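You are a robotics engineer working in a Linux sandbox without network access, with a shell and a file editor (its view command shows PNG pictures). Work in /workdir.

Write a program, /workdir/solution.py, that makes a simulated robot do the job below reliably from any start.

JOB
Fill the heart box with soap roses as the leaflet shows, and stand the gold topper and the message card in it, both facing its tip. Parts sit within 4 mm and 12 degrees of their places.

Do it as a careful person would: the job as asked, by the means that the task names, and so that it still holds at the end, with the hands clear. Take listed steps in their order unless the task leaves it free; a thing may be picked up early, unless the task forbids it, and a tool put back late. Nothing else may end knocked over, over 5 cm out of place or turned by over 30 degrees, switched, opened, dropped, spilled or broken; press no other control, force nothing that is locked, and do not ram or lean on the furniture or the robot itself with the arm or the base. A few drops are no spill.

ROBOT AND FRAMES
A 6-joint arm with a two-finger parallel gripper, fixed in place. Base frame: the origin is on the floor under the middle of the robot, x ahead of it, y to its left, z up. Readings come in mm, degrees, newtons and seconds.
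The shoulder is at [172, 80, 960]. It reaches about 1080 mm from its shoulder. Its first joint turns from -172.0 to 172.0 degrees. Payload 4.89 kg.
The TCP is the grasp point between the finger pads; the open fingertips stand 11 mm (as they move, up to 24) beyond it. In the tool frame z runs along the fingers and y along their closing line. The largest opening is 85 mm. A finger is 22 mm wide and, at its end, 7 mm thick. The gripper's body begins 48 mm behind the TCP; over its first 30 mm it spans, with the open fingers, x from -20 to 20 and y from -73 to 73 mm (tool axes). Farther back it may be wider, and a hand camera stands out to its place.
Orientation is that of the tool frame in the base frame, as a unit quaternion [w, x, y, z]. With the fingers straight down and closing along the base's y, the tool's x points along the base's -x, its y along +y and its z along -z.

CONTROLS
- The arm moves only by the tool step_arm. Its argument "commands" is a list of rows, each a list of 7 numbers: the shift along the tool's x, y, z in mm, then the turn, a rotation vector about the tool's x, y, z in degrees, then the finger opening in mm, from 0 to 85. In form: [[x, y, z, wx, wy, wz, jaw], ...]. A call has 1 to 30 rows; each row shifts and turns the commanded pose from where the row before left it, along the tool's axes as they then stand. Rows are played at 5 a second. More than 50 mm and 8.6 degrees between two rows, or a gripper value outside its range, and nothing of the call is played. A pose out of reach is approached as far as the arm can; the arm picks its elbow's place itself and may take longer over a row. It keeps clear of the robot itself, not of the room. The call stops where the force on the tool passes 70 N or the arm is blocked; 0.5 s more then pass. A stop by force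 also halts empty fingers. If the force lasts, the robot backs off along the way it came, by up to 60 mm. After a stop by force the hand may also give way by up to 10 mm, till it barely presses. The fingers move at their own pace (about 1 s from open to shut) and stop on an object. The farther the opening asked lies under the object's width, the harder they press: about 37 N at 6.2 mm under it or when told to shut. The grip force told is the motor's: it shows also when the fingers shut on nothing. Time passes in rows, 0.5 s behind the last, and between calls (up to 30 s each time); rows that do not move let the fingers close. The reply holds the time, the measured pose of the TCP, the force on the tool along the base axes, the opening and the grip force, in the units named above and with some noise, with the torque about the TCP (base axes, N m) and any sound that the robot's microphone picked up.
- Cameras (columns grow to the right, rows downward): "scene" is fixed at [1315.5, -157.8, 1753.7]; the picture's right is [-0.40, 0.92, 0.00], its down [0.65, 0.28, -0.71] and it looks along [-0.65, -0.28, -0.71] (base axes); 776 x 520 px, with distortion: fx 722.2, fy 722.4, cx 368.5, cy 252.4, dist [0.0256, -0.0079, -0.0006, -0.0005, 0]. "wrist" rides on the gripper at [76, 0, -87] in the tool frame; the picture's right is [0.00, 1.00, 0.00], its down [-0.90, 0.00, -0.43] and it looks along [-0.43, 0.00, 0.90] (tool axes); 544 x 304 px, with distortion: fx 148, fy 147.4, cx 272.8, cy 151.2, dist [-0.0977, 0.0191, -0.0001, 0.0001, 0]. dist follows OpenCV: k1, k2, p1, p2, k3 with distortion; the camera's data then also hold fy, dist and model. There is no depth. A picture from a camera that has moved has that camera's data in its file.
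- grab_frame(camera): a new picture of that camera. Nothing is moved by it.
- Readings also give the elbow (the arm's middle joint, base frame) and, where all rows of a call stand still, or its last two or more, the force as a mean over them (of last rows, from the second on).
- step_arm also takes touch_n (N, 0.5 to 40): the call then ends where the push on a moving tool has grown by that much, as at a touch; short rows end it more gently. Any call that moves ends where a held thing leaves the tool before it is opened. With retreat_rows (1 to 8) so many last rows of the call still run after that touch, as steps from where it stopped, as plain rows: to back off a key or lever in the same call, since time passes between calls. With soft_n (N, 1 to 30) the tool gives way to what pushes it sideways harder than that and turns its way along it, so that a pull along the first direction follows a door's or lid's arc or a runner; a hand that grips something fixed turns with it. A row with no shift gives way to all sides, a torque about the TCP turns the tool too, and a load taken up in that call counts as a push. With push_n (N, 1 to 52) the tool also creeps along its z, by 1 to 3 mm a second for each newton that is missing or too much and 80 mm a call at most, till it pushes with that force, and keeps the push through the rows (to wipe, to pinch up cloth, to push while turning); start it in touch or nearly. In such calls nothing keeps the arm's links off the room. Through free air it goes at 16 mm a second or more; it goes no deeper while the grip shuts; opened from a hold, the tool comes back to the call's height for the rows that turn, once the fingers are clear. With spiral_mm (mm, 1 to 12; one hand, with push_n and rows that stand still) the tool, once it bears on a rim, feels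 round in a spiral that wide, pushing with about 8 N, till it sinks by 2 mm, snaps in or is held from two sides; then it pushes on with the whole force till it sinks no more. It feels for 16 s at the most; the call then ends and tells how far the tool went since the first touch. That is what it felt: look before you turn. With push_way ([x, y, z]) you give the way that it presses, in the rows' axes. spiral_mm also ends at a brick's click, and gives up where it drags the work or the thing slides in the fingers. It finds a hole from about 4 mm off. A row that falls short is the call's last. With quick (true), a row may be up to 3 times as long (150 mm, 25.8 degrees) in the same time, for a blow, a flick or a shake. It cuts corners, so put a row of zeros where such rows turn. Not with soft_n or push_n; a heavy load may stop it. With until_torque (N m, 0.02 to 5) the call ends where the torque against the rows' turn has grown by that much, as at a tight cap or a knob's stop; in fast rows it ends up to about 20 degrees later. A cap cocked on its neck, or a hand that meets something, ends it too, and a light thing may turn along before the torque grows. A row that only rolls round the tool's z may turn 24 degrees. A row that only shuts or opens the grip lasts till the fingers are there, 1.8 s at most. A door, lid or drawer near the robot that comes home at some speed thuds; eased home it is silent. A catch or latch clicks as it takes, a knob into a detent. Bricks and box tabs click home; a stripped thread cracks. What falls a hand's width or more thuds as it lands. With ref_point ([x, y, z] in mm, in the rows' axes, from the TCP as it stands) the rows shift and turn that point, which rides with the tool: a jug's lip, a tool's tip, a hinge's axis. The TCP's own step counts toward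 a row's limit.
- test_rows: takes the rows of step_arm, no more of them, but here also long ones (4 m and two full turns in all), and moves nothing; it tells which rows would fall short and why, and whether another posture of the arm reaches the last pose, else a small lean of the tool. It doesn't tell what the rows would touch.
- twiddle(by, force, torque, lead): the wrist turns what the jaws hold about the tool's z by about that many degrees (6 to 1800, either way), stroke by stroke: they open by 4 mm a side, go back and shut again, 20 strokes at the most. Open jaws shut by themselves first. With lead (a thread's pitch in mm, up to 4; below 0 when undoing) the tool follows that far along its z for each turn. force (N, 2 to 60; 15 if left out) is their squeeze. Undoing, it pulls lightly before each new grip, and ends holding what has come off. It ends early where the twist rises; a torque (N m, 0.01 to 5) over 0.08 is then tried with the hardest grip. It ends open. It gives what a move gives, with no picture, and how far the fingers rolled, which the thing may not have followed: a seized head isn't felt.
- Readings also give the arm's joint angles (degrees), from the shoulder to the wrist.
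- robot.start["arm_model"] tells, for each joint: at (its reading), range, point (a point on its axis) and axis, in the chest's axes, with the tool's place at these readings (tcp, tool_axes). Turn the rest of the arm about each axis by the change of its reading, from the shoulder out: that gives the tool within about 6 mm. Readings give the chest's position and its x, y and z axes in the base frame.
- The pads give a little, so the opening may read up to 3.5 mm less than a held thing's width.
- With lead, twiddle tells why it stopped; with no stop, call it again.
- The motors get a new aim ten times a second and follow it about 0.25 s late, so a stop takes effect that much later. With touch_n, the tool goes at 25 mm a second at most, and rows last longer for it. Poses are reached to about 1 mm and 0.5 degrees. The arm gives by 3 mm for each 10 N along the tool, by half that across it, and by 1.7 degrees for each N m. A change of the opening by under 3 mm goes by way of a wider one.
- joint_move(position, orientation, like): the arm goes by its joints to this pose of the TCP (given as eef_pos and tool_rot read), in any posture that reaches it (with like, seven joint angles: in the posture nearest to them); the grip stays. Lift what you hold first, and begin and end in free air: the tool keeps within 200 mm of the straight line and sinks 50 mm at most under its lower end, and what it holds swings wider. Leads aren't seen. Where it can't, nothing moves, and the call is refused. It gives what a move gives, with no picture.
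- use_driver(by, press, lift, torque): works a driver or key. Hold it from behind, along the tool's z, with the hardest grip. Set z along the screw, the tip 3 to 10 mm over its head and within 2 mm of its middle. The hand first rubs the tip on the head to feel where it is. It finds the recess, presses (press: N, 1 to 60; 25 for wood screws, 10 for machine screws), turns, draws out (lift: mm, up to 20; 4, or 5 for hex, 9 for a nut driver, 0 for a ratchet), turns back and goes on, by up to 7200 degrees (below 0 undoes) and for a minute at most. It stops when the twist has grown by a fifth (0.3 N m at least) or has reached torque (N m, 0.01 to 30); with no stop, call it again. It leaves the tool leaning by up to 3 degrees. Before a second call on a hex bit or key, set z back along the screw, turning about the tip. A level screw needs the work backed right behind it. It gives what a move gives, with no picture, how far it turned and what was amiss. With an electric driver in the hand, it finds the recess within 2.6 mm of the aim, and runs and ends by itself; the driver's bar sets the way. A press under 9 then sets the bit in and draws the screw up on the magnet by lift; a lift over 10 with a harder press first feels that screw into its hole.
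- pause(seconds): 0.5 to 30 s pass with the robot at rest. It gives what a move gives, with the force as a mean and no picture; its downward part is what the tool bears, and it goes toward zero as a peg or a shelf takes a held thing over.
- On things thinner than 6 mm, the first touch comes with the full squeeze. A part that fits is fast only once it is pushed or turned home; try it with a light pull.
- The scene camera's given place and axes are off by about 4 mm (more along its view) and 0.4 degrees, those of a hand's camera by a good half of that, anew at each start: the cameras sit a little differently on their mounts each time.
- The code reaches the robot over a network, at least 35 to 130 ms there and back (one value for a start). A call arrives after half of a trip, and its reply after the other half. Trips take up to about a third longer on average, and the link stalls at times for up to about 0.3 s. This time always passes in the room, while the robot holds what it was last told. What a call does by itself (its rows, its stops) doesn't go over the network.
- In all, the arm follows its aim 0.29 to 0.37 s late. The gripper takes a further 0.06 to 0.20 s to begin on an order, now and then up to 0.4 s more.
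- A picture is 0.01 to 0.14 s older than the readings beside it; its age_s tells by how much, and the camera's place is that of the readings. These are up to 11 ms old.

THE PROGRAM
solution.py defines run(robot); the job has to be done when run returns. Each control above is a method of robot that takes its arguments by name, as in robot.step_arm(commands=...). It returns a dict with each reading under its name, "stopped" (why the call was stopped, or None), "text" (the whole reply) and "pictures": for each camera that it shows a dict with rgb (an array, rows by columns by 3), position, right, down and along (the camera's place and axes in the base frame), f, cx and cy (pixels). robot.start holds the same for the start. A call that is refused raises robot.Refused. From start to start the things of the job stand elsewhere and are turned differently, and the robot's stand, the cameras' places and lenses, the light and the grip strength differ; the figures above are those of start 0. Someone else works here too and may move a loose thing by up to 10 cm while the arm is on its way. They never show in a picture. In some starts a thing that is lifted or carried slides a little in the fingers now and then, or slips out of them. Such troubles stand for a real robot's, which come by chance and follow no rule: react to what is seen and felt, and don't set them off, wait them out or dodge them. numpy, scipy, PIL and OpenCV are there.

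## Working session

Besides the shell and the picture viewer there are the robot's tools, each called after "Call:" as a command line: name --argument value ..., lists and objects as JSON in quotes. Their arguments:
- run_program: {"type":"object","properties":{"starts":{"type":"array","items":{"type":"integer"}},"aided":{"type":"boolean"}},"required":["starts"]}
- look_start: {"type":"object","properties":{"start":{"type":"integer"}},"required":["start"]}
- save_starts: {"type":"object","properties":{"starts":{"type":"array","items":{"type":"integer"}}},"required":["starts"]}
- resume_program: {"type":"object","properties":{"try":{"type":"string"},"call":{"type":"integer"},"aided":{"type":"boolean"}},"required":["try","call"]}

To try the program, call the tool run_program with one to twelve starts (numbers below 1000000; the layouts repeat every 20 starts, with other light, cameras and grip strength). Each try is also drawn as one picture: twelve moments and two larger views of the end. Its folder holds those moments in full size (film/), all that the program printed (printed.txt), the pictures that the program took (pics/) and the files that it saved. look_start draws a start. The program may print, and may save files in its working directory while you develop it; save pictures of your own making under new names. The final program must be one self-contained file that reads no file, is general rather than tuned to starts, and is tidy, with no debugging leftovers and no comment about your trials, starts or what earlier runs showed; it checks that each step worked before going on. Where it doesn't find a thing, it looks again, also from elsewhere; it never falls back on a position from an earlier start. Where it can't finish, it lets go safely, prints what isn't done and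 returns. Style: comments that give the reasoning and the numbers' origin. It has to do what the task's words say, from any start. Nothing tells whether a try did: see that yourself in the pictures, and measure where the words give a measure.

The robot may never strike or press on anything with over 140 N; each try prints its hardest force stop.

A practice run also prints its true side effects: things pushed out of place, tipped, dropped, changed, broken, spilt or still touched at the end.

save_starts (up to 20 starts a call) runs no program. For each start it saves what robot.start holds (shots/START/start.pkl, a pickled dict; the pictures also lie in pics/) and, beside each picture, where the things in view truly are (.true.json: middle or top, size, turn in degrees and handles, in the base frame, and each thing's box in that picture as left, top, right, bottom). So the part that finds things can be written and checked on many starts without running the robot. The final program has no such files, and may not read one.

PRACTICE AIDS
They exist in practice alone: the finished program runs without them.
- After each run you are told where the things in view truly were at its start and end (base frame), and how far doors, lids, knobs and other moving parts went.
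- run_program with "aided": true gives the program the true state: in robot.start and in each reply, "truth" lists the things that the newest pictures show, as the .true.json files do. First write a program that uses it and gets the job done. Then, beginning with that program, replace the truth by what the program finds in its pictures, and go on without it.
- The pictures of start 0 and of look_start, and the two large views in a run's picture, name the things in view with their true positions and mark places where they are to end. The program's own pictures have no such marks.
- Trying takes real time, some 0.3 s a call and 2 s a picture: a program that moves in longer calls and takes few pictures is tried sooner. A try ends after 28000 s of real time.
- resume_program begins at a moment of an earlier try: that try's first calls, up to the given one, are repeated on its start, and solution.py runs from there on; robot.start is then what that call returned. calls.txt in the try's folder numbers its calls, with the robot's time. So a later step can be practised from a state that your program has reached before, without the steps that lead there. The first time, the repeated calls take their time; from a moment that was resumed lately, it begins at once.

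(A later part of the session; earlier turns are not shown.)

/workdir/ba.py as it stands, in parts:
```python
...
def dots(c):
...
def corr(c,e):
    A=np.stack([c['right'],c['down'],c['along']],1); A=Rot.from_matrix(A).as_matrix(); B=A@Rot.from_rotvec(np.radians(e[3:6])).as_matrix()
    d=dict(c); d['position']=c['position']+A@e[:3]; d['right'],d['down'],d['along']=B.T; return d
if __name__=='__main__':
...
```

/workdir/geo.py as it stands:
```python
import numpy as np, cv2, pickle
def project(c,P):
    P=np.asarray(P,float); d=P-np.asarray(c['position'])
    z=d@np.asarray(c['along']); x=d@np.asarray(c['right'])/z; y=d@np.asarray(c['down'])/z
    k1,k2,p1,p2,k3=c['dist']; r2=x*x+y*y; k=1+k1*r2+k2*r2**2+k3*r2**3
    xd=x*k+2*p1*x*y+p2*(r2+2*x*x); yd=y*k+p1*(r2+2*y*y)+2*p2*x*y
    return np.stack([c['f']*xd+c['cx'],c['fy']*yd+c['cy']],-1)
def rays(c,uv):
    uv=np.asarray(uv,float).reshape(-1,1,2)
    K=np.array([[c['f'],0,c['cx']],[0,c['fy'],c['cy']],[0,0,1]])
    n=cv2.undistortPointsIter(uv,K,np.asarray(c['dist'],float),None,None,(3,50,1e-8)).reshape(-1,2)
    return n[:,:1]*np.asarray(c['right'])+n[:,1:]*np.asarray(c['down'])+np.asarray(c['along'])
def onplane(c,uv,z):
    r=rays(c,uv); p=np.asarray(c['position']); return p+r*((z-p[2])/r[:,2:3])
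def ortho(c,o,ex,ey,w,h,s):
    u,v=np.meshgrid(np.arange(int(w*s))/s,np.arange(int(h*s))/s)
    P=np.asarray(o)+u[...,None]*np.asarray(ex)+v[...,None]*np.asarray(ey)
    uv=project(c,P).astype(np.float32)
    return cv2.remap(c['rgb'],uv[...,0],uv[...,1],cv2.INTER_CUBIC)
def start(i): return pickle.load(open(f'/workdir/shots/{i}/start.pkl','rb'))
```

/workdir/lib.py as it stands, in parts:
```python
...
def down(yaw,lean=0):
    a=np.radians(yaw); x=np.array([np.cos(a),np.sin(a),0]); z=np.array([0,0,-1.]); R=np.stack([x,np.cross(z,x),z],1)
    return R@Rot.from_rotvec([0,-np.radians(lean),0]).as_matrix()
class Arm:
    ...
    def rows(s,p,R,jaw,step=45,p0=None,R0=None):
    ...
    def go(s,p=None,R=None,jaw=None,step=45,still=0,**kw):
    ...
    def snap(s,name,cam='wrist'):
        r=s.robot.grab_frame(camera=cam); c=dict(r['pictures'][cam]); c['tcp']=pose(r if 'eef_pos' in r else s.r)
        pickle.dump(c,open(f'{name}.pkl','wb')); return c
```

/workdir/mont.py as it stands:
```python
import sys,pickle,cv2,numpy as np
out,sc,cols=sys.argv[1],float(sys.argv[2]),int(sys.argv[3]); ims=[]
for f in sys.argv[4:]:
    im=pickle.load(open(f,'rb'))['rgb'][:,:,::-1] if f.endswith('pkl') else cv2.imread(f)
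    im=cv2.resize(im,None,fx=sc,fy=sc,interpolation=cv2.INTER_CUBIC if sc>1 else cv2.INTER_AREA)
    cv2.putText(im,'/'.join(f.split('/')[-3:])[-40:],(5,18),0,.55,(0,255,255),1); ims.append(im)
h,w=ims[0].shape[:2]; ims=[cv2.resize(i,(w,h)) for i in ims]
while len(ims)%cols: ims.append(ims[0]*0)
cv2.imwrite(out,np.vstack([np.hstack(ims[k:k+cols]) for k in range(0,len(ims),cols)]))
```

View /workdir/v/a.png

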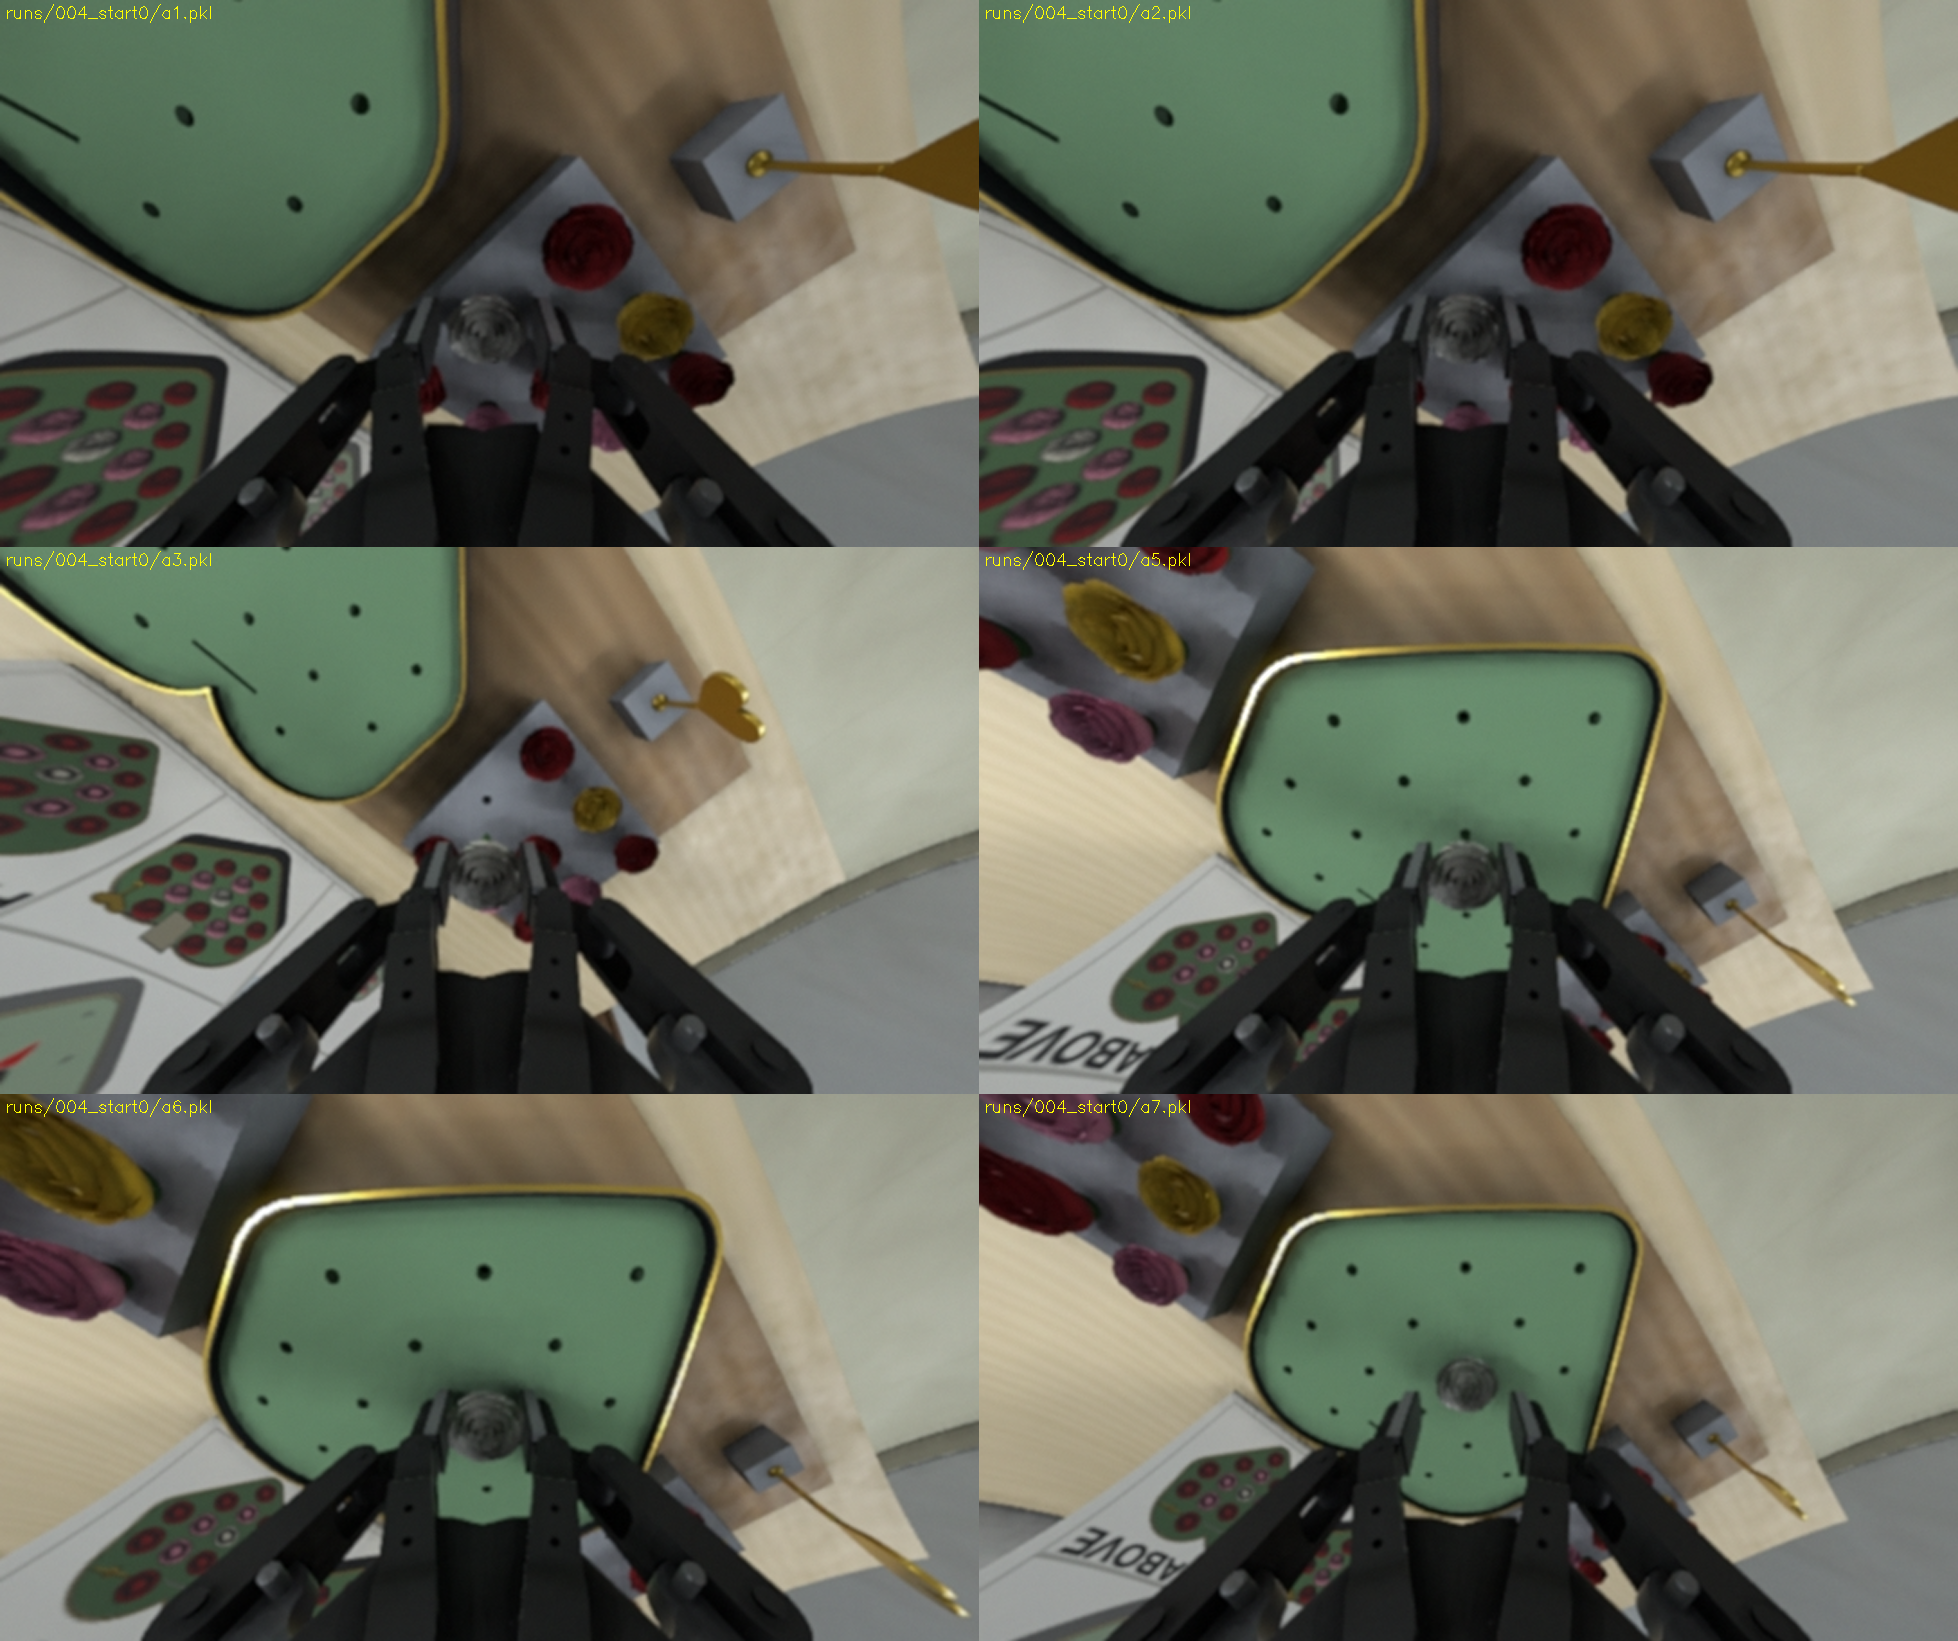

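```bash
cd /workdir; cat > t.py <<'E'
from ba import *
R4='runs/004_start0/'
cs=[pickle.load(open(R+n+'.pkl','rb')) for n in ['high','box0','box1','box3','boxlow','rackA','rackA2','leaf']]+[pickle.load(open(R4+n+'.pkl','rb')) for n in ['c0','c1','c2','c3','a0','a1','a3','a4']]
g=[(-1,-2),(1,-2)]+[(i,-1) for i in range(-2,3)]+[(i,0) for i in range(-2,3)]+[(i,1) for i in (-1,0,1)]+[(0,2),(-1.91,-1.87)]
H=np.array([[510+47*a,-485+47*b,787] for a,b in g],float); e=np.load('e0.npy')
obs=[]
for k,c in enumerate(cs):
    uv=dots(c); P=onplane(corr(c,e),uv,787)
    for u,p in zip(uv,P):
        d=np.linalg.norm(H-p,axis=1)
        if d.min()<4: obs.append((k,d.argmin(),*u))
obs=np.array(obs); print(len(obs))
def res(x):
    Hh=np.c_[x[7:].reshape(-1,2),np.full(17,x[6])]; r=[]
    for k,c in enumerate(cs):
        o=obs[obs[:,0]==k]; r.append((project(corr(c,x[:6]),Hh[o[:,1].astype(int)])-o[:,2:]).ravel())
    return np.concatenate(r+[x[:3]/2.5*.15,x[3:6]/.3*.15])
s=least_squares(res,np.r_[np.zeros(6),787,H[:,:2].ravel()],loss='soft_l1',f_scale=.3)
np.set_printoptions(suppress=True)
print(s.x[:7].round(2),np.median(abs(s.fun)),s.fun.std()); print(s.x[7:].reshape(-1,2).round(1))
print(np.sqrt(np.diag(np.linalg.inv(s.jac.T@s.jac)))[:9]*.15)
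i=0
for k in range(len(cs)):
    n=(obs[:,0]==k).sum(); r=s.fun[i:i+2*n].reshape(-1,2); i+=2*n; print(k,n,r.mean(0).round(2),r.std(0).round(2))
np.save('e0.npy',s.x[:6]); e=s.x[:6]
c=corr(cs[-2],e); f=lambda x,y:((x%979+.5)/1.8-.5,(y%547+.5)/1.8-.5)
for z in (764,767,770,773): print(onplane(c,[f(486.5,799.5)],z))
E
python3 t.py
cat lib.py > solution.py; cat >> solution.py <<'E'
def run(robot):
    a=Arm(robot)
    a.go([510,-450,1000],down(135))
    a.go([734,-379,920],down(180),jaw=30,still=2); a.snap('t0')
    a.go([734,-379,842],step=25,still=2); a.snap('t1')
    for j in (10,0): a.go(jaw=j,still=3)
    a.snap('t2')
    for z in (846,852,862,875): a.go([734,-379,z],still=3)
    a.go([734,-379,940],still=2); a.snap('t3'); a.snap('ts3','scene')
    a.go([420.3,-573.2,940],still=2); a.snap('t4'); a.snap('ts4','scene')
    a.go([420.3,-573.2,895],still=2); a.snap('t5')
    for z in range(890,840,-3):
        r=a.go([420.3,-573.2,z],still=3)
        if r['ft_force'][2]>20: break
    a.snap('t6'); a.go(jaw=25,still=3); a.go(a.p+[0,0,70]); a.snap('t7')
    a.go([286,-375,940],down(180),jaw=30,still=2); a.snap('k0')
    a.go([286,-375,862],step=25,still=2); a.snap('k1')
    for j in (10,0): a.go(jaw=j,still=3)
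    a.snap('k2')
    for z in (866,872,885): a.go([286,-375,z],still=3)
    a.go([286,-375,990],still=2); a.snap('k3'); a.snap('ks3','scene')
    a.go([510.2,-567.2,990],still=2); a.snap('k4'); a.snap('ks4','scene')
    a.go([510.2,-567.2,915],still=2); a.snap('k5')
    for z in range(911,870,-3):
        r=a.go([510.2,-567.2,z],still=3)
        if r['ft_force'][2]>15: break
    a.snap('k6'); a.go(jaw=25,still=3); a.go(a.p+[0,0,70]); a.snap('k7'); a.snap('ks7','scene')
    for l in (0,5,10,15,20):
        for z in (800,880):
            print(l,z,robot.test_rows(commands=a.rows([816,-580,z],down(135,l),48,step=50))['text'][:300])
E
python3 - <<'E'
from ba import *
e=np.load('e0.npy')
c=corr(pickle.load(open('runs/003_start0/box3.pkl','rb')),e)
im=ortho(c,[680,-640,788],[-1,0,0],[0,1,0],340,300,4)
g=im[:,:,1].astype(float); sub=g[(640-575)*4:(640-560)*4,(680-540)*4:(680-480)*4]
print('slot y',-575+sub[:,60:180].mean(1).argmin()/4); print((sub.min(0)[::4]).round())
cv2.imwrite('v/a.png',im[:,:,::-1])
E
```

```text
214
[  2.88   1.16  -8.88  -0.21   0.2    0.2  794.12] 0.07451636921038585 0.3328497366875319
[[ 463.2 -579.4]
 [ 557.2 -579.4]
 [ 416.1 -532.3]
 [ 463.3 -532.3]
 [ 510.3 -532.3]
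 [ 557.2 -532.3]
 [ 604.3 -532.3]
 [ 416.2 -485.2]
 [ 463.2 -485.2]
 [ 510.4 -485.2]
 [ 557.4 -485.1]
 [ 604.4 -485. ]
 [ 463.2 -438. ]
 [ 510.3 -438. ]
 [ 557.4 -438. ]
 [ 510.3 -390.8]
 [ 420.3 -573.3]]
[0.0635888  0.07891311 0.08681298 0.01616152 0.01486806 0.01218761
 0.09399053 0.06549092 0.07850387]
0 17 [0.1  0.11] [0.11 0.11]
1 16 [0.09 0.  ] [0.06 0.08]
2 16 [0.12 0.05] [0.07 0.06]
3 17 [-0.02 -0.  ] [0.06 0.07]
4 16 [-0.09 -0.08] [0.15 0.07]
5 14 [0.13 0.1 ] [0.1  0.07]
6 8 [-0.14 -0.14] [0.06 0.04]
7 13 [0.03 0.02] [0.07 0.1 ]
8 16 [0.03 0.02] [0.06 0.06]
9 15 [-0.12  0.01] [0.12 0.11]
10 16 [-0.03 -0.06] [0.08 0.11]
11 16 [-0.02 -0.01] [0.17 0.09]
12 7 [-0.02  0.05] [0.04 0.05]
13 4 [0.41 0.11] [0.32 0.05]
14 9 [-0.42 -0.78] [0.79 1.6 ]
15 14 [-0.12 -0.08] [0.53 0.31]
[[ 702.91985051 -524.94023922  764.        ]]
[[ 702.13091586 -524.07429152  767.        ]]
[[ 701.34198121 -523.20834382  770.        ]]
[[ 700.55304656 -522.34239612  773.        ]]
slot y -570.25
[124. 124. 120. 114. 103.  91.  79.  73.  69.  68.  70.  71.  72.  73.
  74.  73.  72.  71.  71.  71.  71.  70.  68.  66.  65.  66.  68.  69.
  71.  72.  72.  71.  70.  70.  69.  67.  65.  65.  65.  67.  70.  72.
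  72.  72.  73.  74.  74.  72.  73.  78.  92. 109. 121. 126. 126. 126.
 126. 127. 126. 126.]
```

View /workdir/v/a.png

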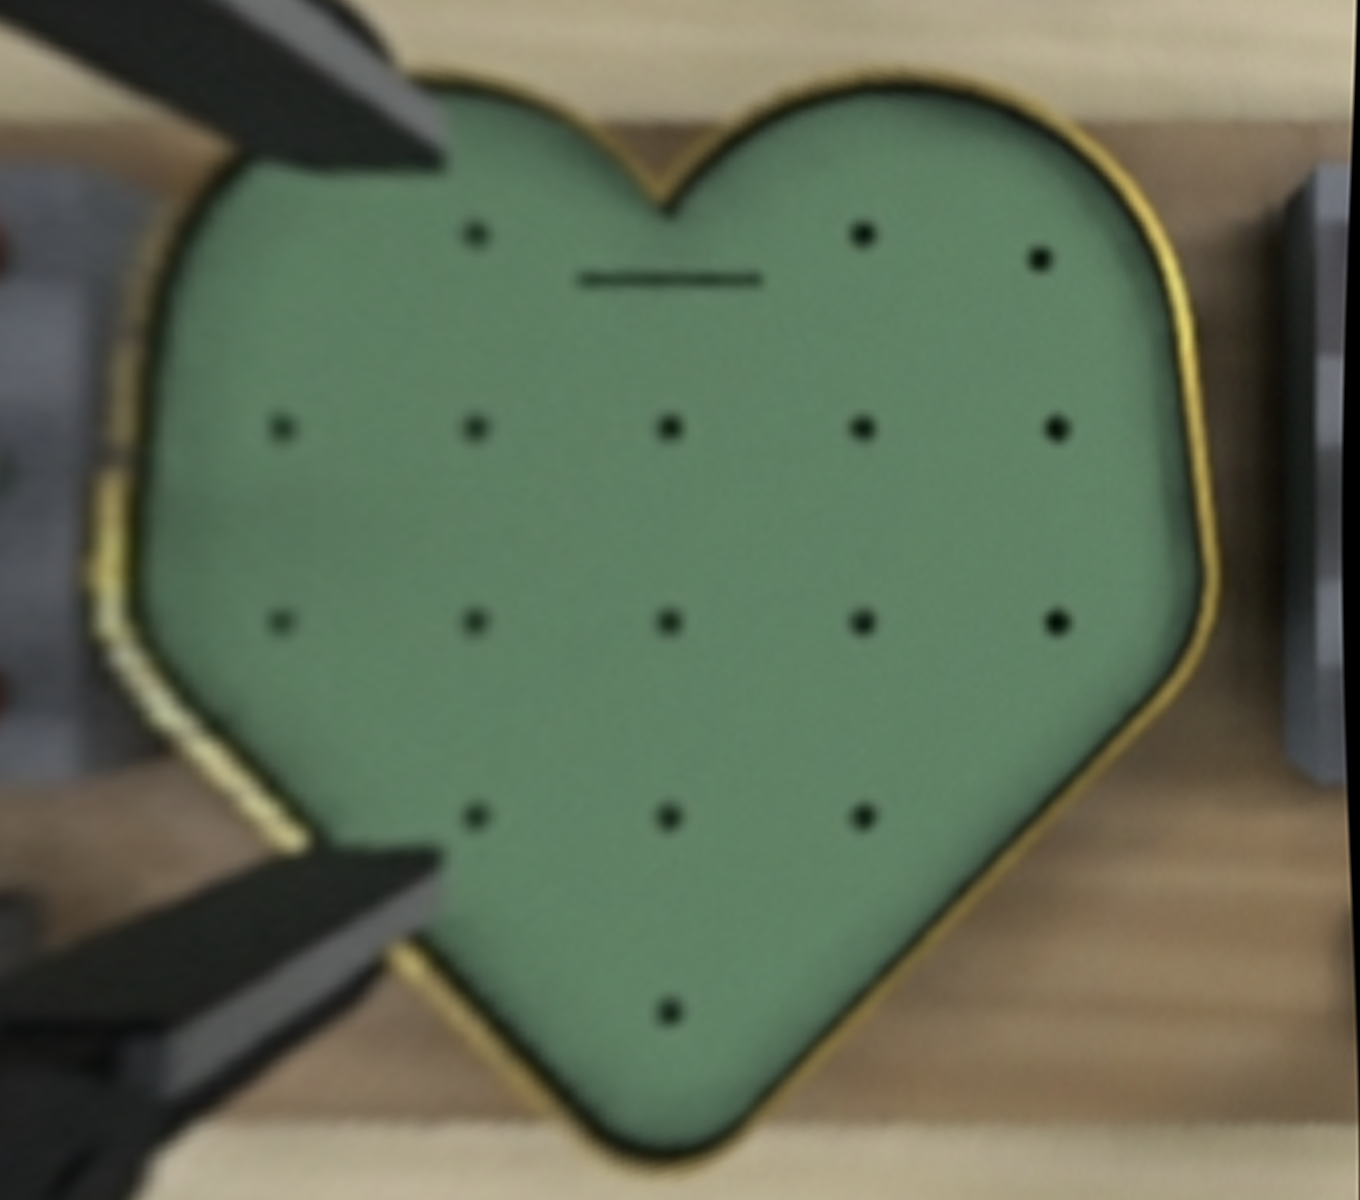

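```bash
cd /workdir; cat > t.py <<'E'
from ba import *
e=np.load('e0.npy')
L=lambda n: corr(pickle.load(open((R if '/' not in n else 'runs/')+n+'.pkl','rb')),e)
def tri(obs):
    A=np.zeros((3,3)); b=np.zeros(3); rs=[]
    for n,u in obs:
        c=L(n); r=rays(c,[u])[0]; r/=np.linalg.norm(r); M=np.eye(3)-np.outer(r,r); A+=M; b+=M@c['position']
    p=np.linalg.solve(A,b); return p.round(1),[(project(L(n),p)-u).round(1) for n,u in obs]
f=lambda x,y:((x%979+.5)/1.8-.5,(y%547+.5)/1.8-.5)
print('collar',tri([('top1',f(482,246)),('top2',f(1457,241)),('rackA2',f(1609,1323)),('rackA',f(594,1281)),('boxlow',f(862,609)),('004_start0/a1',f(759,163))]))
print('card top -x',tri([('card1',f(425,855)),('card2',f(1390,915)),('rackB',f(658,1226))]))
print('card top +x',tri([('card1',f(483,855)),('card2',f(1457,913)),('rackB',f(695,1285))]))
for n in ['box3','box1','box0','004_start0/c0']:
    im=ortho(L(n),[680,-640,794],[-1,0,0],[0,1,0],340,300,4)
    g=im[:,:,1].astype(float); sub=g[(640-575)*4:(640-560)*4,(680-540)*4:(680-480)*4]
    w=np.clip(np.median(sub)-sub-10,0,None); y,x=np.indices(w.shape); print('slot',540-(w*x).sum()/w.sum()/4,-575+(w*y).sum()/w.sum()/4)
def grid(im,x0,z0,s):
    im=im[:,:,::-1].copy()
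    for k in range(0,im.shape[0]//s,10):
        cv2.line(im,(0,k*s),(12,k*s),(0,255,255),1); cv2.putText(im,str(z0-k),(14,k*s+4),0,.35,(0,255,255),1)
    for k in range(0,im.shape[1]//s,10):
        cv2.line(im,(k*s,0),(k*s,12),(0,255,255),1); cv2.putText(im,str(x0-k),(k*s-10,22),0,.3,(0,255,255),1)
    return im
a=[grid(ortho(L(n),[780,-378,890],[-1,0,0],[0,0,-1],90,150,4),780,890,4) for n in ['top1','top2','004_start0/a1']]
b=[grid(ortho(L(n),[330,-378,890],[-1,0,0],[0,0,-1],90,150,4),330,890,4) for n in ['card1','card2']]
cv2.imwrite('v/a.png',np.hstack(a+b))
E
python3 t.py
```

```text
collar (array([ 734.9, -379.7,  775.3]), [array([-0.2,  0.2]), array([0.2, 0.2]), array([0.1, 0.4]), array([0.3, 0.1]), array([-0.3, -0.7]), array([-1. , -0.1])])
card top -x (array([ 265.7, -374.1,  868.4]), [array([ 0.4, -0.7]), array([-0.8,  0.9]), array([-0.4,  0.6])])
card top +x (array([ 306.6, -373.9,  867.9]), [array([ 0.1, -1.2]), array([0.4, 1.9]), array([-1.1, -0.2])])
slot 510.5259109458884 -568.3943391034361
slot 511.1435106970869 -568.2103418331096
slot 510.2977558360386 -568.6647796920673
slot 509.74316689466485 -568.5572093023255
```

View /workdir/v/a.png

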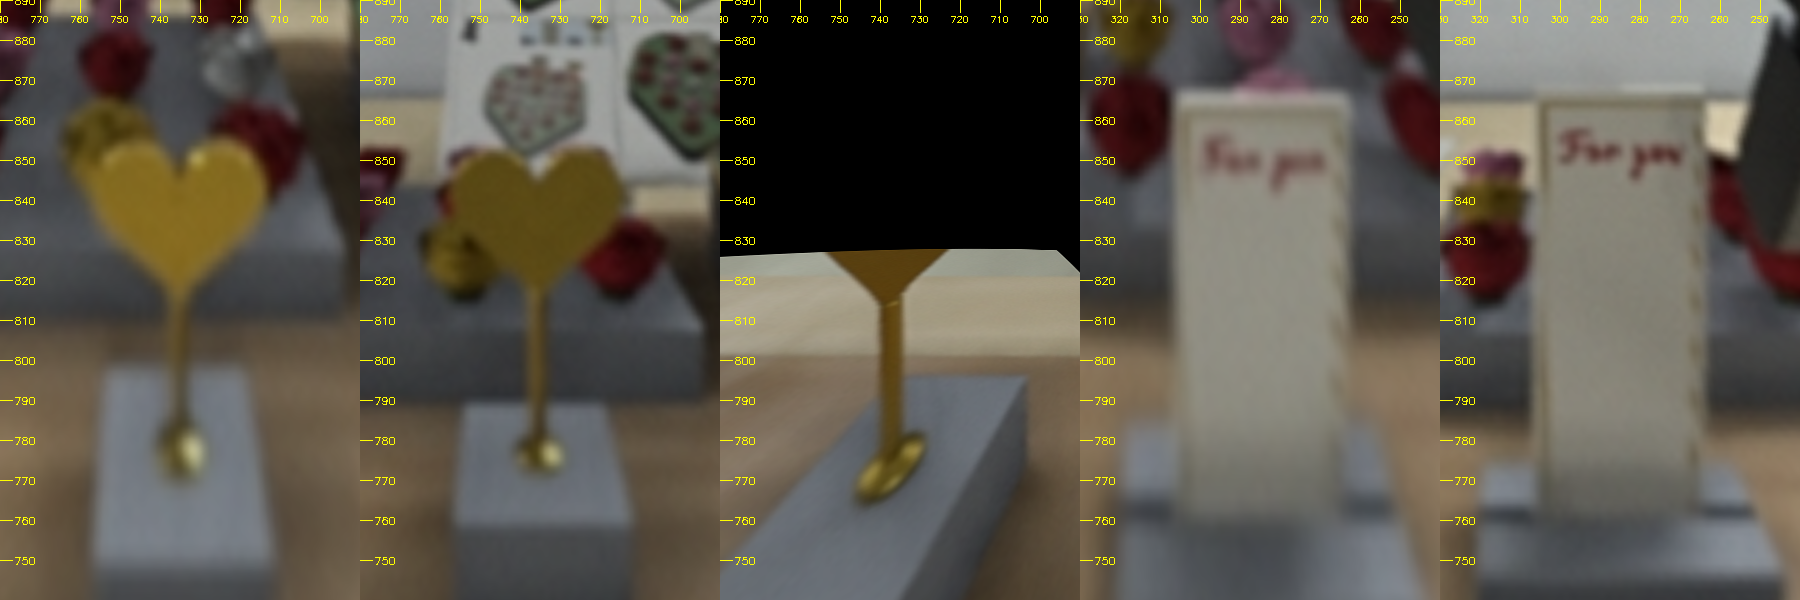

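```bash
cd /workdir; sed -i 's/734,-379/735,-380/g; s/735,-380,842/735,-380,848/; s/(846,852,862,875)/(852,858,868,880)/; s/286,-375,862/286,-376,868/; s/(866,872,885)/(872,878,890)/; s/286,-375/286,-376/g; s/510.2,-567.2/510.3,-568.4/g; s/-568.4,915/-568.4,925/; s/range(911,870,-3)/range(921,870,-3)/; s/-573.2,895/-573.2,905/; s/range(890,840,-3)/range(900,840,-3)/' solution.py
```

```text
(no output)
```

Call:
run_program --starts '[0]' --aided true

```text
start 0: the program ran to its end; ended at 88 s after 80 calls; force stops 0; side effects: none; picture: runs/005_start0/film.png
truly, at the start (base frame, mm): red soap rose middle [700.0, -580.0, 776.0], turned 180.0 degrees; red soap rose middle [816.0, -580.0, 776.0], turned 180.0 degrees; red soap rose middle [758.0, -522.0, 776.0], turned 180.0 degrees; pink soap rose middle [758.0, -580.0, 776.0], turned 180.0 degrees; red soap rose middle [700.0, -464.0, 776.0], turned 180.0 degrees; pink soap rose middle [816.0, -522.0, 776.0], turned 180.0 degrees; red soap rose middle [816.0, -464.0, 776.0], turned 180.0 degrees; red soap rose middle [262.0, -580.0, 776.0], turned 180.0 degrees; pink soap rose middle [320.0, -580.0, 776.0], turned 180.0 degrees; white soap rose middle [700.0, -522.0, 776.0], turned 180.0 degrees; pink soap rose middle [262.0, -522.0, 776.0], turned 180.0 degrees; red soap rose middle [204.0, -580.0, 776.0], turned 180.0 degrees; red soap rose middle [204.0, -522.0, 776.0], turned 180.0 degrees; pink soap rose middle [262.0, -464.0, 776.0], turned 180.0 degrees; red soap rose middle [320.0, -464.0, 776.0], turned 180.0 degrees; red soap rose middle [204.0, -464.0, 776.0], turned 180.0 degrees
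truly, at the end (base frame, mm): red soap rose middle [700.0, -580.0, 776.0], turned 180.0 degrees; red soap rose middle [816.0, -580.0, 776.0], turned 180.0 degrees; red soap rose middle [758.0, -522.0, 776.0], turned 180.0 degrees; pink soap rose middle [758.0, -580.0, 776.0], turned 180.0 degrees; red soap rose middle [700.0, -464.0, 776.0], turned 180.0 degrees; pink soap rose middle [816.0, -522.0, 776.0], turned 180.0 degrees; red soap rose middle [816.0, -464.0, 776.0], turned 180.0 degrees; red soap rose middle [262.0, -580.0, 776.0], turned 180.0 degrees; pink soap rose middle [320.0, -580.0, 776.0], turned 180.0 degrees; white soap rose middle [700.0, -522.0, 776.0], turned 180.0 degrees; pink soap rose middle [262.0, -522.0, 776.0], turned 180.0 degrees; red soap rose middle [204.0, -580.0, 776.0], turned 180.0 degrees; red soap rose middle [204.0, -522.0, 776.0], turned 180.0 degrees; pink soap rose middle [262.0, -464.0, 776.0], turned 180.0 degrees; red soap rose middle [320.0, -464.0, 776.0], turned 180.0 degrees; red soap rose middle [204.0, -464.0, 776.0], turned 180.0 degrees
1, 0.1, -0.8] [0.03, 0.01, -0.02] None []
go t=71.5 [ 510.3 -568.4  925. ] err [-1.9  1.2  1.1] [-0.11  0.    0.  ] w 1.7 30.0 F [0.9, -0.1, 0.5] [0.0, 0.05, 0.01] None []
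go t=73.1 [ 510.3 -568.4  921. ] err [-2.   1.   1.3] [-0.11  0.    0.  ] w 1.7 29.7 F [0.2, 0.5, -0.6] [0.0, 0.02, 0.04] None []
go t=74.7 [ 510.3 -568.4  918. ] err [-1.5  0.4  1.1] [-0.11  0.    0.  ] w 1.7 29.7 F [1.2, -0.4, -0.9] [0.01, 0.02, 0.02] None []
go t=76.2 [ 510.3 -568.4  915. ] err [-0.5  0.8  0.1] [-0.11  0.    0.  ] w 1.7 29.6 F [-0.3, 0.2, 0.3] [-0.03, 0.01, -0.01] None []
go t=77.8 [ 510.3 -568.4  912. ] err [-1.3  0.2  0.2] [-0.11  0.    0.  ] w 1.7 29.9 F [-0.2, 0.5, 0.3] [0.05, -0.04, 0.04] None []
go t=79.3 [ 510.3 -568.4  909. ] err [-1.2  0.   3. ] [-0.11  0.11  0.  ] w 1.7 29.8 F [-0.8, 0.7, 5.5] [0.04, 0.06, -0.02] None []
go t=80.9 [ 510.3 -568.4  906. ] err [-1.3  0.5  5.9] [-0.34  0.11  0.  ] w 1.7 30.0 F [1.0, 0.6, 9.2] [0.03, 0.13, -0.01] None []
go t=82.5 [ 510.3 -568.4  903. ] err [-1.6 -0.4  8.5] [-0.23  0.11  0.  ] w 1.7 30.1 F [1.2, 1.4, 15.9] [0.16, 0.2, 0.0] None []
go t=85.6 [ 510.3 -568.4  903. ] err [-1.7 -0.3  9. ] [0. 0. 0.] w 25.0 0.0 F [0.7, -0.6, -0.2] [-0.04, 0.03, 0.03] None []
go t=86.7 [ 510.3 -568.4  973. ] err [-1.3  0.5  0.3] [-0.11  0.    0.  ] w 25.0 0.1 F [0.4, 0.9, 0.3] [-0.02, 0.0, -0.02] None []
0 800 would fall short: row 8 (row 8: joint 3 at its end (1 is at the shoulder); short by 43.0 mm and 5.0 degrees; no clear posture reaches the last pose from here; it does with the tool turned by [0.0, -30.0, 0.0] degrees about the base axes)
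0 880 would fall short: row 6, 7 (row 6: joint 3 at its end (1 is at the shoulder); short by 8.0 mm and 1.0 degrees; no clear posture reaches the last pose from here; it does with the tool turned by [-21.0, -21.0, 0.0] degrees about the base axes)
5 800 would fall short: row 8 (row 8: joint 3 at its end (1 is at the shoulder); short by 12.0 mm and 1.0 degrees; no clear posture reaches the last pose from here; it does with the tool turned by [0.0, -30.0, 2.0] degrees about the base axes)
5 880 would fall short: row 7 (row 7: joint 3 at its end (1 is at the shoulder); short by 25.0 mm and 3.0 degrees; no clear posture reaches the last pose from here; it does with the tool turned by [0.0, -30.0, 2.0] degrees about the base axes)
10 800 every row is in reach
10 880 every row is in reach
15 800 every row is in reach
15 880 every row is in reach
20 800 every row is in reach
20 880 every row is in reach
```

```bash
cd /workdir; R=runs/005_start0; head -38 $R/printed.txt | cut -c1-170;  python3 mont.py v/a.png 1.2 3 $R/t0.pkl $R/t1.pkl $R/t2.pkl $R/t3.pkl $R/t5.pkl $R/t6.pkl $R/t7.pkl $R/k0.pkl $R/k1.pkl $R/k2.pkl $R/k3.pkl $R/k4.pkl $R/k5.pkl $R/k6.pkl $R/k7.pkl
```

```text
go t=1.9 [ 510. -450. 1000.] err [ 1.1 -1.9  2.3] [ 0.19  0.17 -0.03] w 85.1 0.1 F [-0.4, -0.4, 0.4] [0.03, 0.0, 0.03] None []
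go t=4.3 [ 735. -380.  920.] err [-0.6  0.4 -2.8] [-0.23 -0.11  0.11] w 30.8 0.1 F [-0.6, 0.8, 0.0] [-0.03, 0.03, 0.01] None []
go t=6.2 [ 735. -380.  848.] err [ 0.2  2.7 -2. ] [0. 0. 0.] w 30.8 0.1 F [0.4, -0.8, -0.7] [0.0, 0.05, 0.02] None []
go t=8.2 [ 735. -380.  848.] err [ 0.3  2.6 -1.9] [0. 0. 0.] w 9.0 0.1 F [0.0, 0.4, -0.5] [0.0, 0.02, -0.04] None []
go t=10.2 [ 735. -380.  848.] err [ 0.3  1.9 -1.9] [-0.34  0.    0.  ] w 2.9 31.6 F [-0.2, -2.2, 0.0] [-0.22, -0.06, 0.03] None []
go t=11.8 [ 735. -380.  852.] err [ 0.3  1.4 -1.3] [-0.11  0.    0.  ] w 2.9 31.4 F [1.2, -0.7, -0.3] [-0.05, 0.02, 0.01] None []
go t=13.4 [ 735. -380.  858.] err [ 0.8  0.4 -1.1] [0. 0. 0.] w 2.9 31.9 F [0.0, 0.2, 0.1] [0.0, 0.02, -0.02] None []
go t=14.9 [ 735. -380.  868.] err [ 0.1 -0.8 -0.3] [0. 0. 0.] w 2.9 31.8 F [0.3, -0.4, -0.5] [0.04, -0.02, 0.0] None []
go t=16.5 [ 735. -380.  880.] err [ 0.2 -1.  -1.2] [0. 0. 0.] w 2.9 31.5 F [-0.7, -0.1, -0.5] [0.01, 0.02, 0.02] None []
go t=18.0 [ 735. -380.  940.] err [-0.2  0.4 -1.1] [0. 0. 0.] w 2.9 31.1 F [-0.5, 0.6, -0.5] [0.02, 0.04, -0.04] None []
go t=21.2 [ 420.3 -573.2  940. ] err [-1.2  0.2  0.3] [-0.11  0.    0.  ] w 2.9 31.7 F [1.0, -0.3, 0.3] [-0.01, -0.02, 0.0] None []
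go t=22.8 [ 420.3 -573.2  905. ] err [-0.3  1.9 -1.4] [0. 0. 0.] w 2.9 31.6 F [-0.3, 0.3, 0.8] [0.04, -0.01, -0.01] None []
go t=24.4 [ 420.3 -573.2  900. ] err [-0.1  0.9 -1.5] [0. 0. 0.] w 2.9 32.0 F [-0.2, -0.8, -0.7] [0.01, -0.01, 0.01] None []
go t=26.0 [ 420.3 -573.2  897. ] err [ 0.   1.  -1.6] [0. 0. 0.] w 2.9 31.6 F [0.4, 0.0, 0.6] [0.01, -0.02, -0.02] None []
go t=27.5 [ 420.3 -573.2  894. ] err [ 0.1  0.1 -0.7] [0. 0. 0.] w 2.9 31.5 F [-0.7, 0.9, 0.1] [0.01, 0.0, 0.02] None []
go t=29.1 [ 420.3 -573.2  891. ] err [ 0.1  0.  -0.6] [0. 0. 0.] w 2.9 32.1 F [-0.4, 0.8, -0.1] [0.0, 0.01, 0.0] None []
go t=30.6 [ 420.3 -573.2  888. ] err [ 0.3  0.  -0.8] [0. 0. 0.] w 2.9 31.7 F [0.2, -0.5, 0.0] [0.0, 0.04, 0.0] None []
go t=32.2 [ 420.3 -573.2  885. ] err [ 0.2  0.  -0.6] [0. 0. 0.] w 2.9 31.8 F [-0.4, 0.7, -0.7] [0.0, -0.02, 0.0] None []
go t=33.7 [ 420.3 -573.2  882. ] err [-0.7  0.6 -0.2] [0. 0. 0.] w 2.9 32.0 F [-0.5, -0.2, -0.6] [-0.01, 0.02, -0.02] None []
go t=35.2 [ 420.3 -573.2  879. ] err [-0.9  0.4 -0.1] [0. 0. 0.] w 2.9 31.6 F [0.1, 0.4, 0.6] [-0.01, 0.01, -0.01] None []
go t=36.8 [ 420.3 -573.2  876. ] err [0.2 0.  0. ] [0. 0. 0.] w 2.9 31.1 F [-0.7, 0.5, -0.1] [0.03, 0.01, -0.01] None []
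go t=38.3 [ 420.3 -573.2  873. ] err [ 0.1  0.  -0.2] [0. 0. 0.] w 2.9 31.4 F [-0.4, 0.1, -0.8] [0.03, 0.01, -0.02] None []
go t=39.9 [ 420.3 -573.2  870. ] err [ 0.2 -0.3 -0.1] [0. 0. 0.] w 2.9 31.4 F [-0.3, 0.1, 0.2] [0.03, -0.03, 0.02] None []
go t=41.4 [ 420.3 -573.2  867. ] err [ 0.2 -0.4 -0.2] [0. 0. 0.] w 2.9 31.7 F [0.1, 0.2, 0.4] [0.0, -0.02, -0.01] None []
go t=43.1 [ 420.3 -573.2  864. ] err [ 0.4 -1.2  1.9] [0.11 0.11 0.  ] w 2.9 30.9 F [-0.4, 1.7, 7.9] [0.16, 0.09, 0.0] None []
go t=44.7 [ 420.3 -573.2  861. ] err [ 0.3 -1.   4.7] [0. 0. 0.] w 2.9 31.7 F [-0.2, 1.4, 11.6] [0.07, 0.03, -0.03] None []
go t=46.2 [ 420.3 -573.2  858. ] err [ 0.3 -1.1  7.6] [0. 0. 0.] w 2.9 31.3 F [-1.7, 2.9, 19.1] [0.18, 0.11, 0.02] None []
go t=47.8 [ 420.3 -573.2  855. ] err [ 0.3 -1.3 10.5] [0. 0. 0.] w 2.9 31.5 F [-0.6, 4.4, 22.5] [0.22, 0.11, -0.01] None []
go t=50.7 [ 420.3 -573.2  855. ] err [ 0.3 -1.  11. ] [-0.11  0.    0.  ] w 24.7 0.0 F [0.4, 0.4, 0.0] [0.0, 0.02, -0.03] None []
go t=51.9 [ 420.3 -573.2  925. ] err [ 0.8  0.3 -0.7] [-0.11  0.    0.  ] w 24.7 0.1 F [-0.4, 0.9, -0.1] [0.03, 0.0, 0.01] None []
go t=54.3 [ 286. -376.  940.] err [0.7 1.9 1. ] [-0.11  0.    0.  ] w 30.1 0.1 F [0.8, -0.3, -0.4] [0.03, 0.02, 0.0] None []
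go t=56.2 [ 286. -376.  868.] err [ 1.3  1.2 -2. ] [-0.11  0.    0.  ] w 30.1 0.1 F [-0.4, -0.1, -0.9] [0.01, 0.0, 0.01] None []
go t=58.2 [ 286. -376.  868.] err [ 1.3  1.2 -2. ] [-0.11  0.    0.  ] w 9.9 0.1 F [0.4, 0.2, -0.7] [0.0, -0.01, 0.01] None []
go t=60.4 [ 286. -376.  868.] err [ 1.5 -0.6 -1.3] [-0.92  0.    0.  ] w 1.7 29.8 F [-0.6, -3.6, -0.3] [-0.39, -0.01, -0.01] None []
go t=62.0 [ 286. -376.  872.] err [ 0.  -0.6 -1.1] [-0.69 -0.11  0.  ] w 1.7 29.7 F [0.3, -3.9, -1.0] [-0.37, -0.07, -0.03] None []
go t=63.6 [ 286. -376.  878.] err [-0.2 -0.4 -0.7] [-0.57  0.    0.  ] w 1.7 30.3 F [1.1, -2.7, 0.0] [-0.28, 0.01, 0.01] None []
go t=65.1 [ 286. -376.  890.] err [ 0.7  0.  -0.1] [-0.11  0.    0.  ] w 1.7 29.7 F [0.4, 0.4, 0.4] [-0.03, -0.01, 0.03] None []
go t=66.9 [ 286. -376.  990.] err [ 1.  -0.7 -0.5] [-0.11  0.    0.  ] w 1.7 29.6 F [0.2, 0.0, 0.4] [0.0, 0.0, 0.02] None []
```

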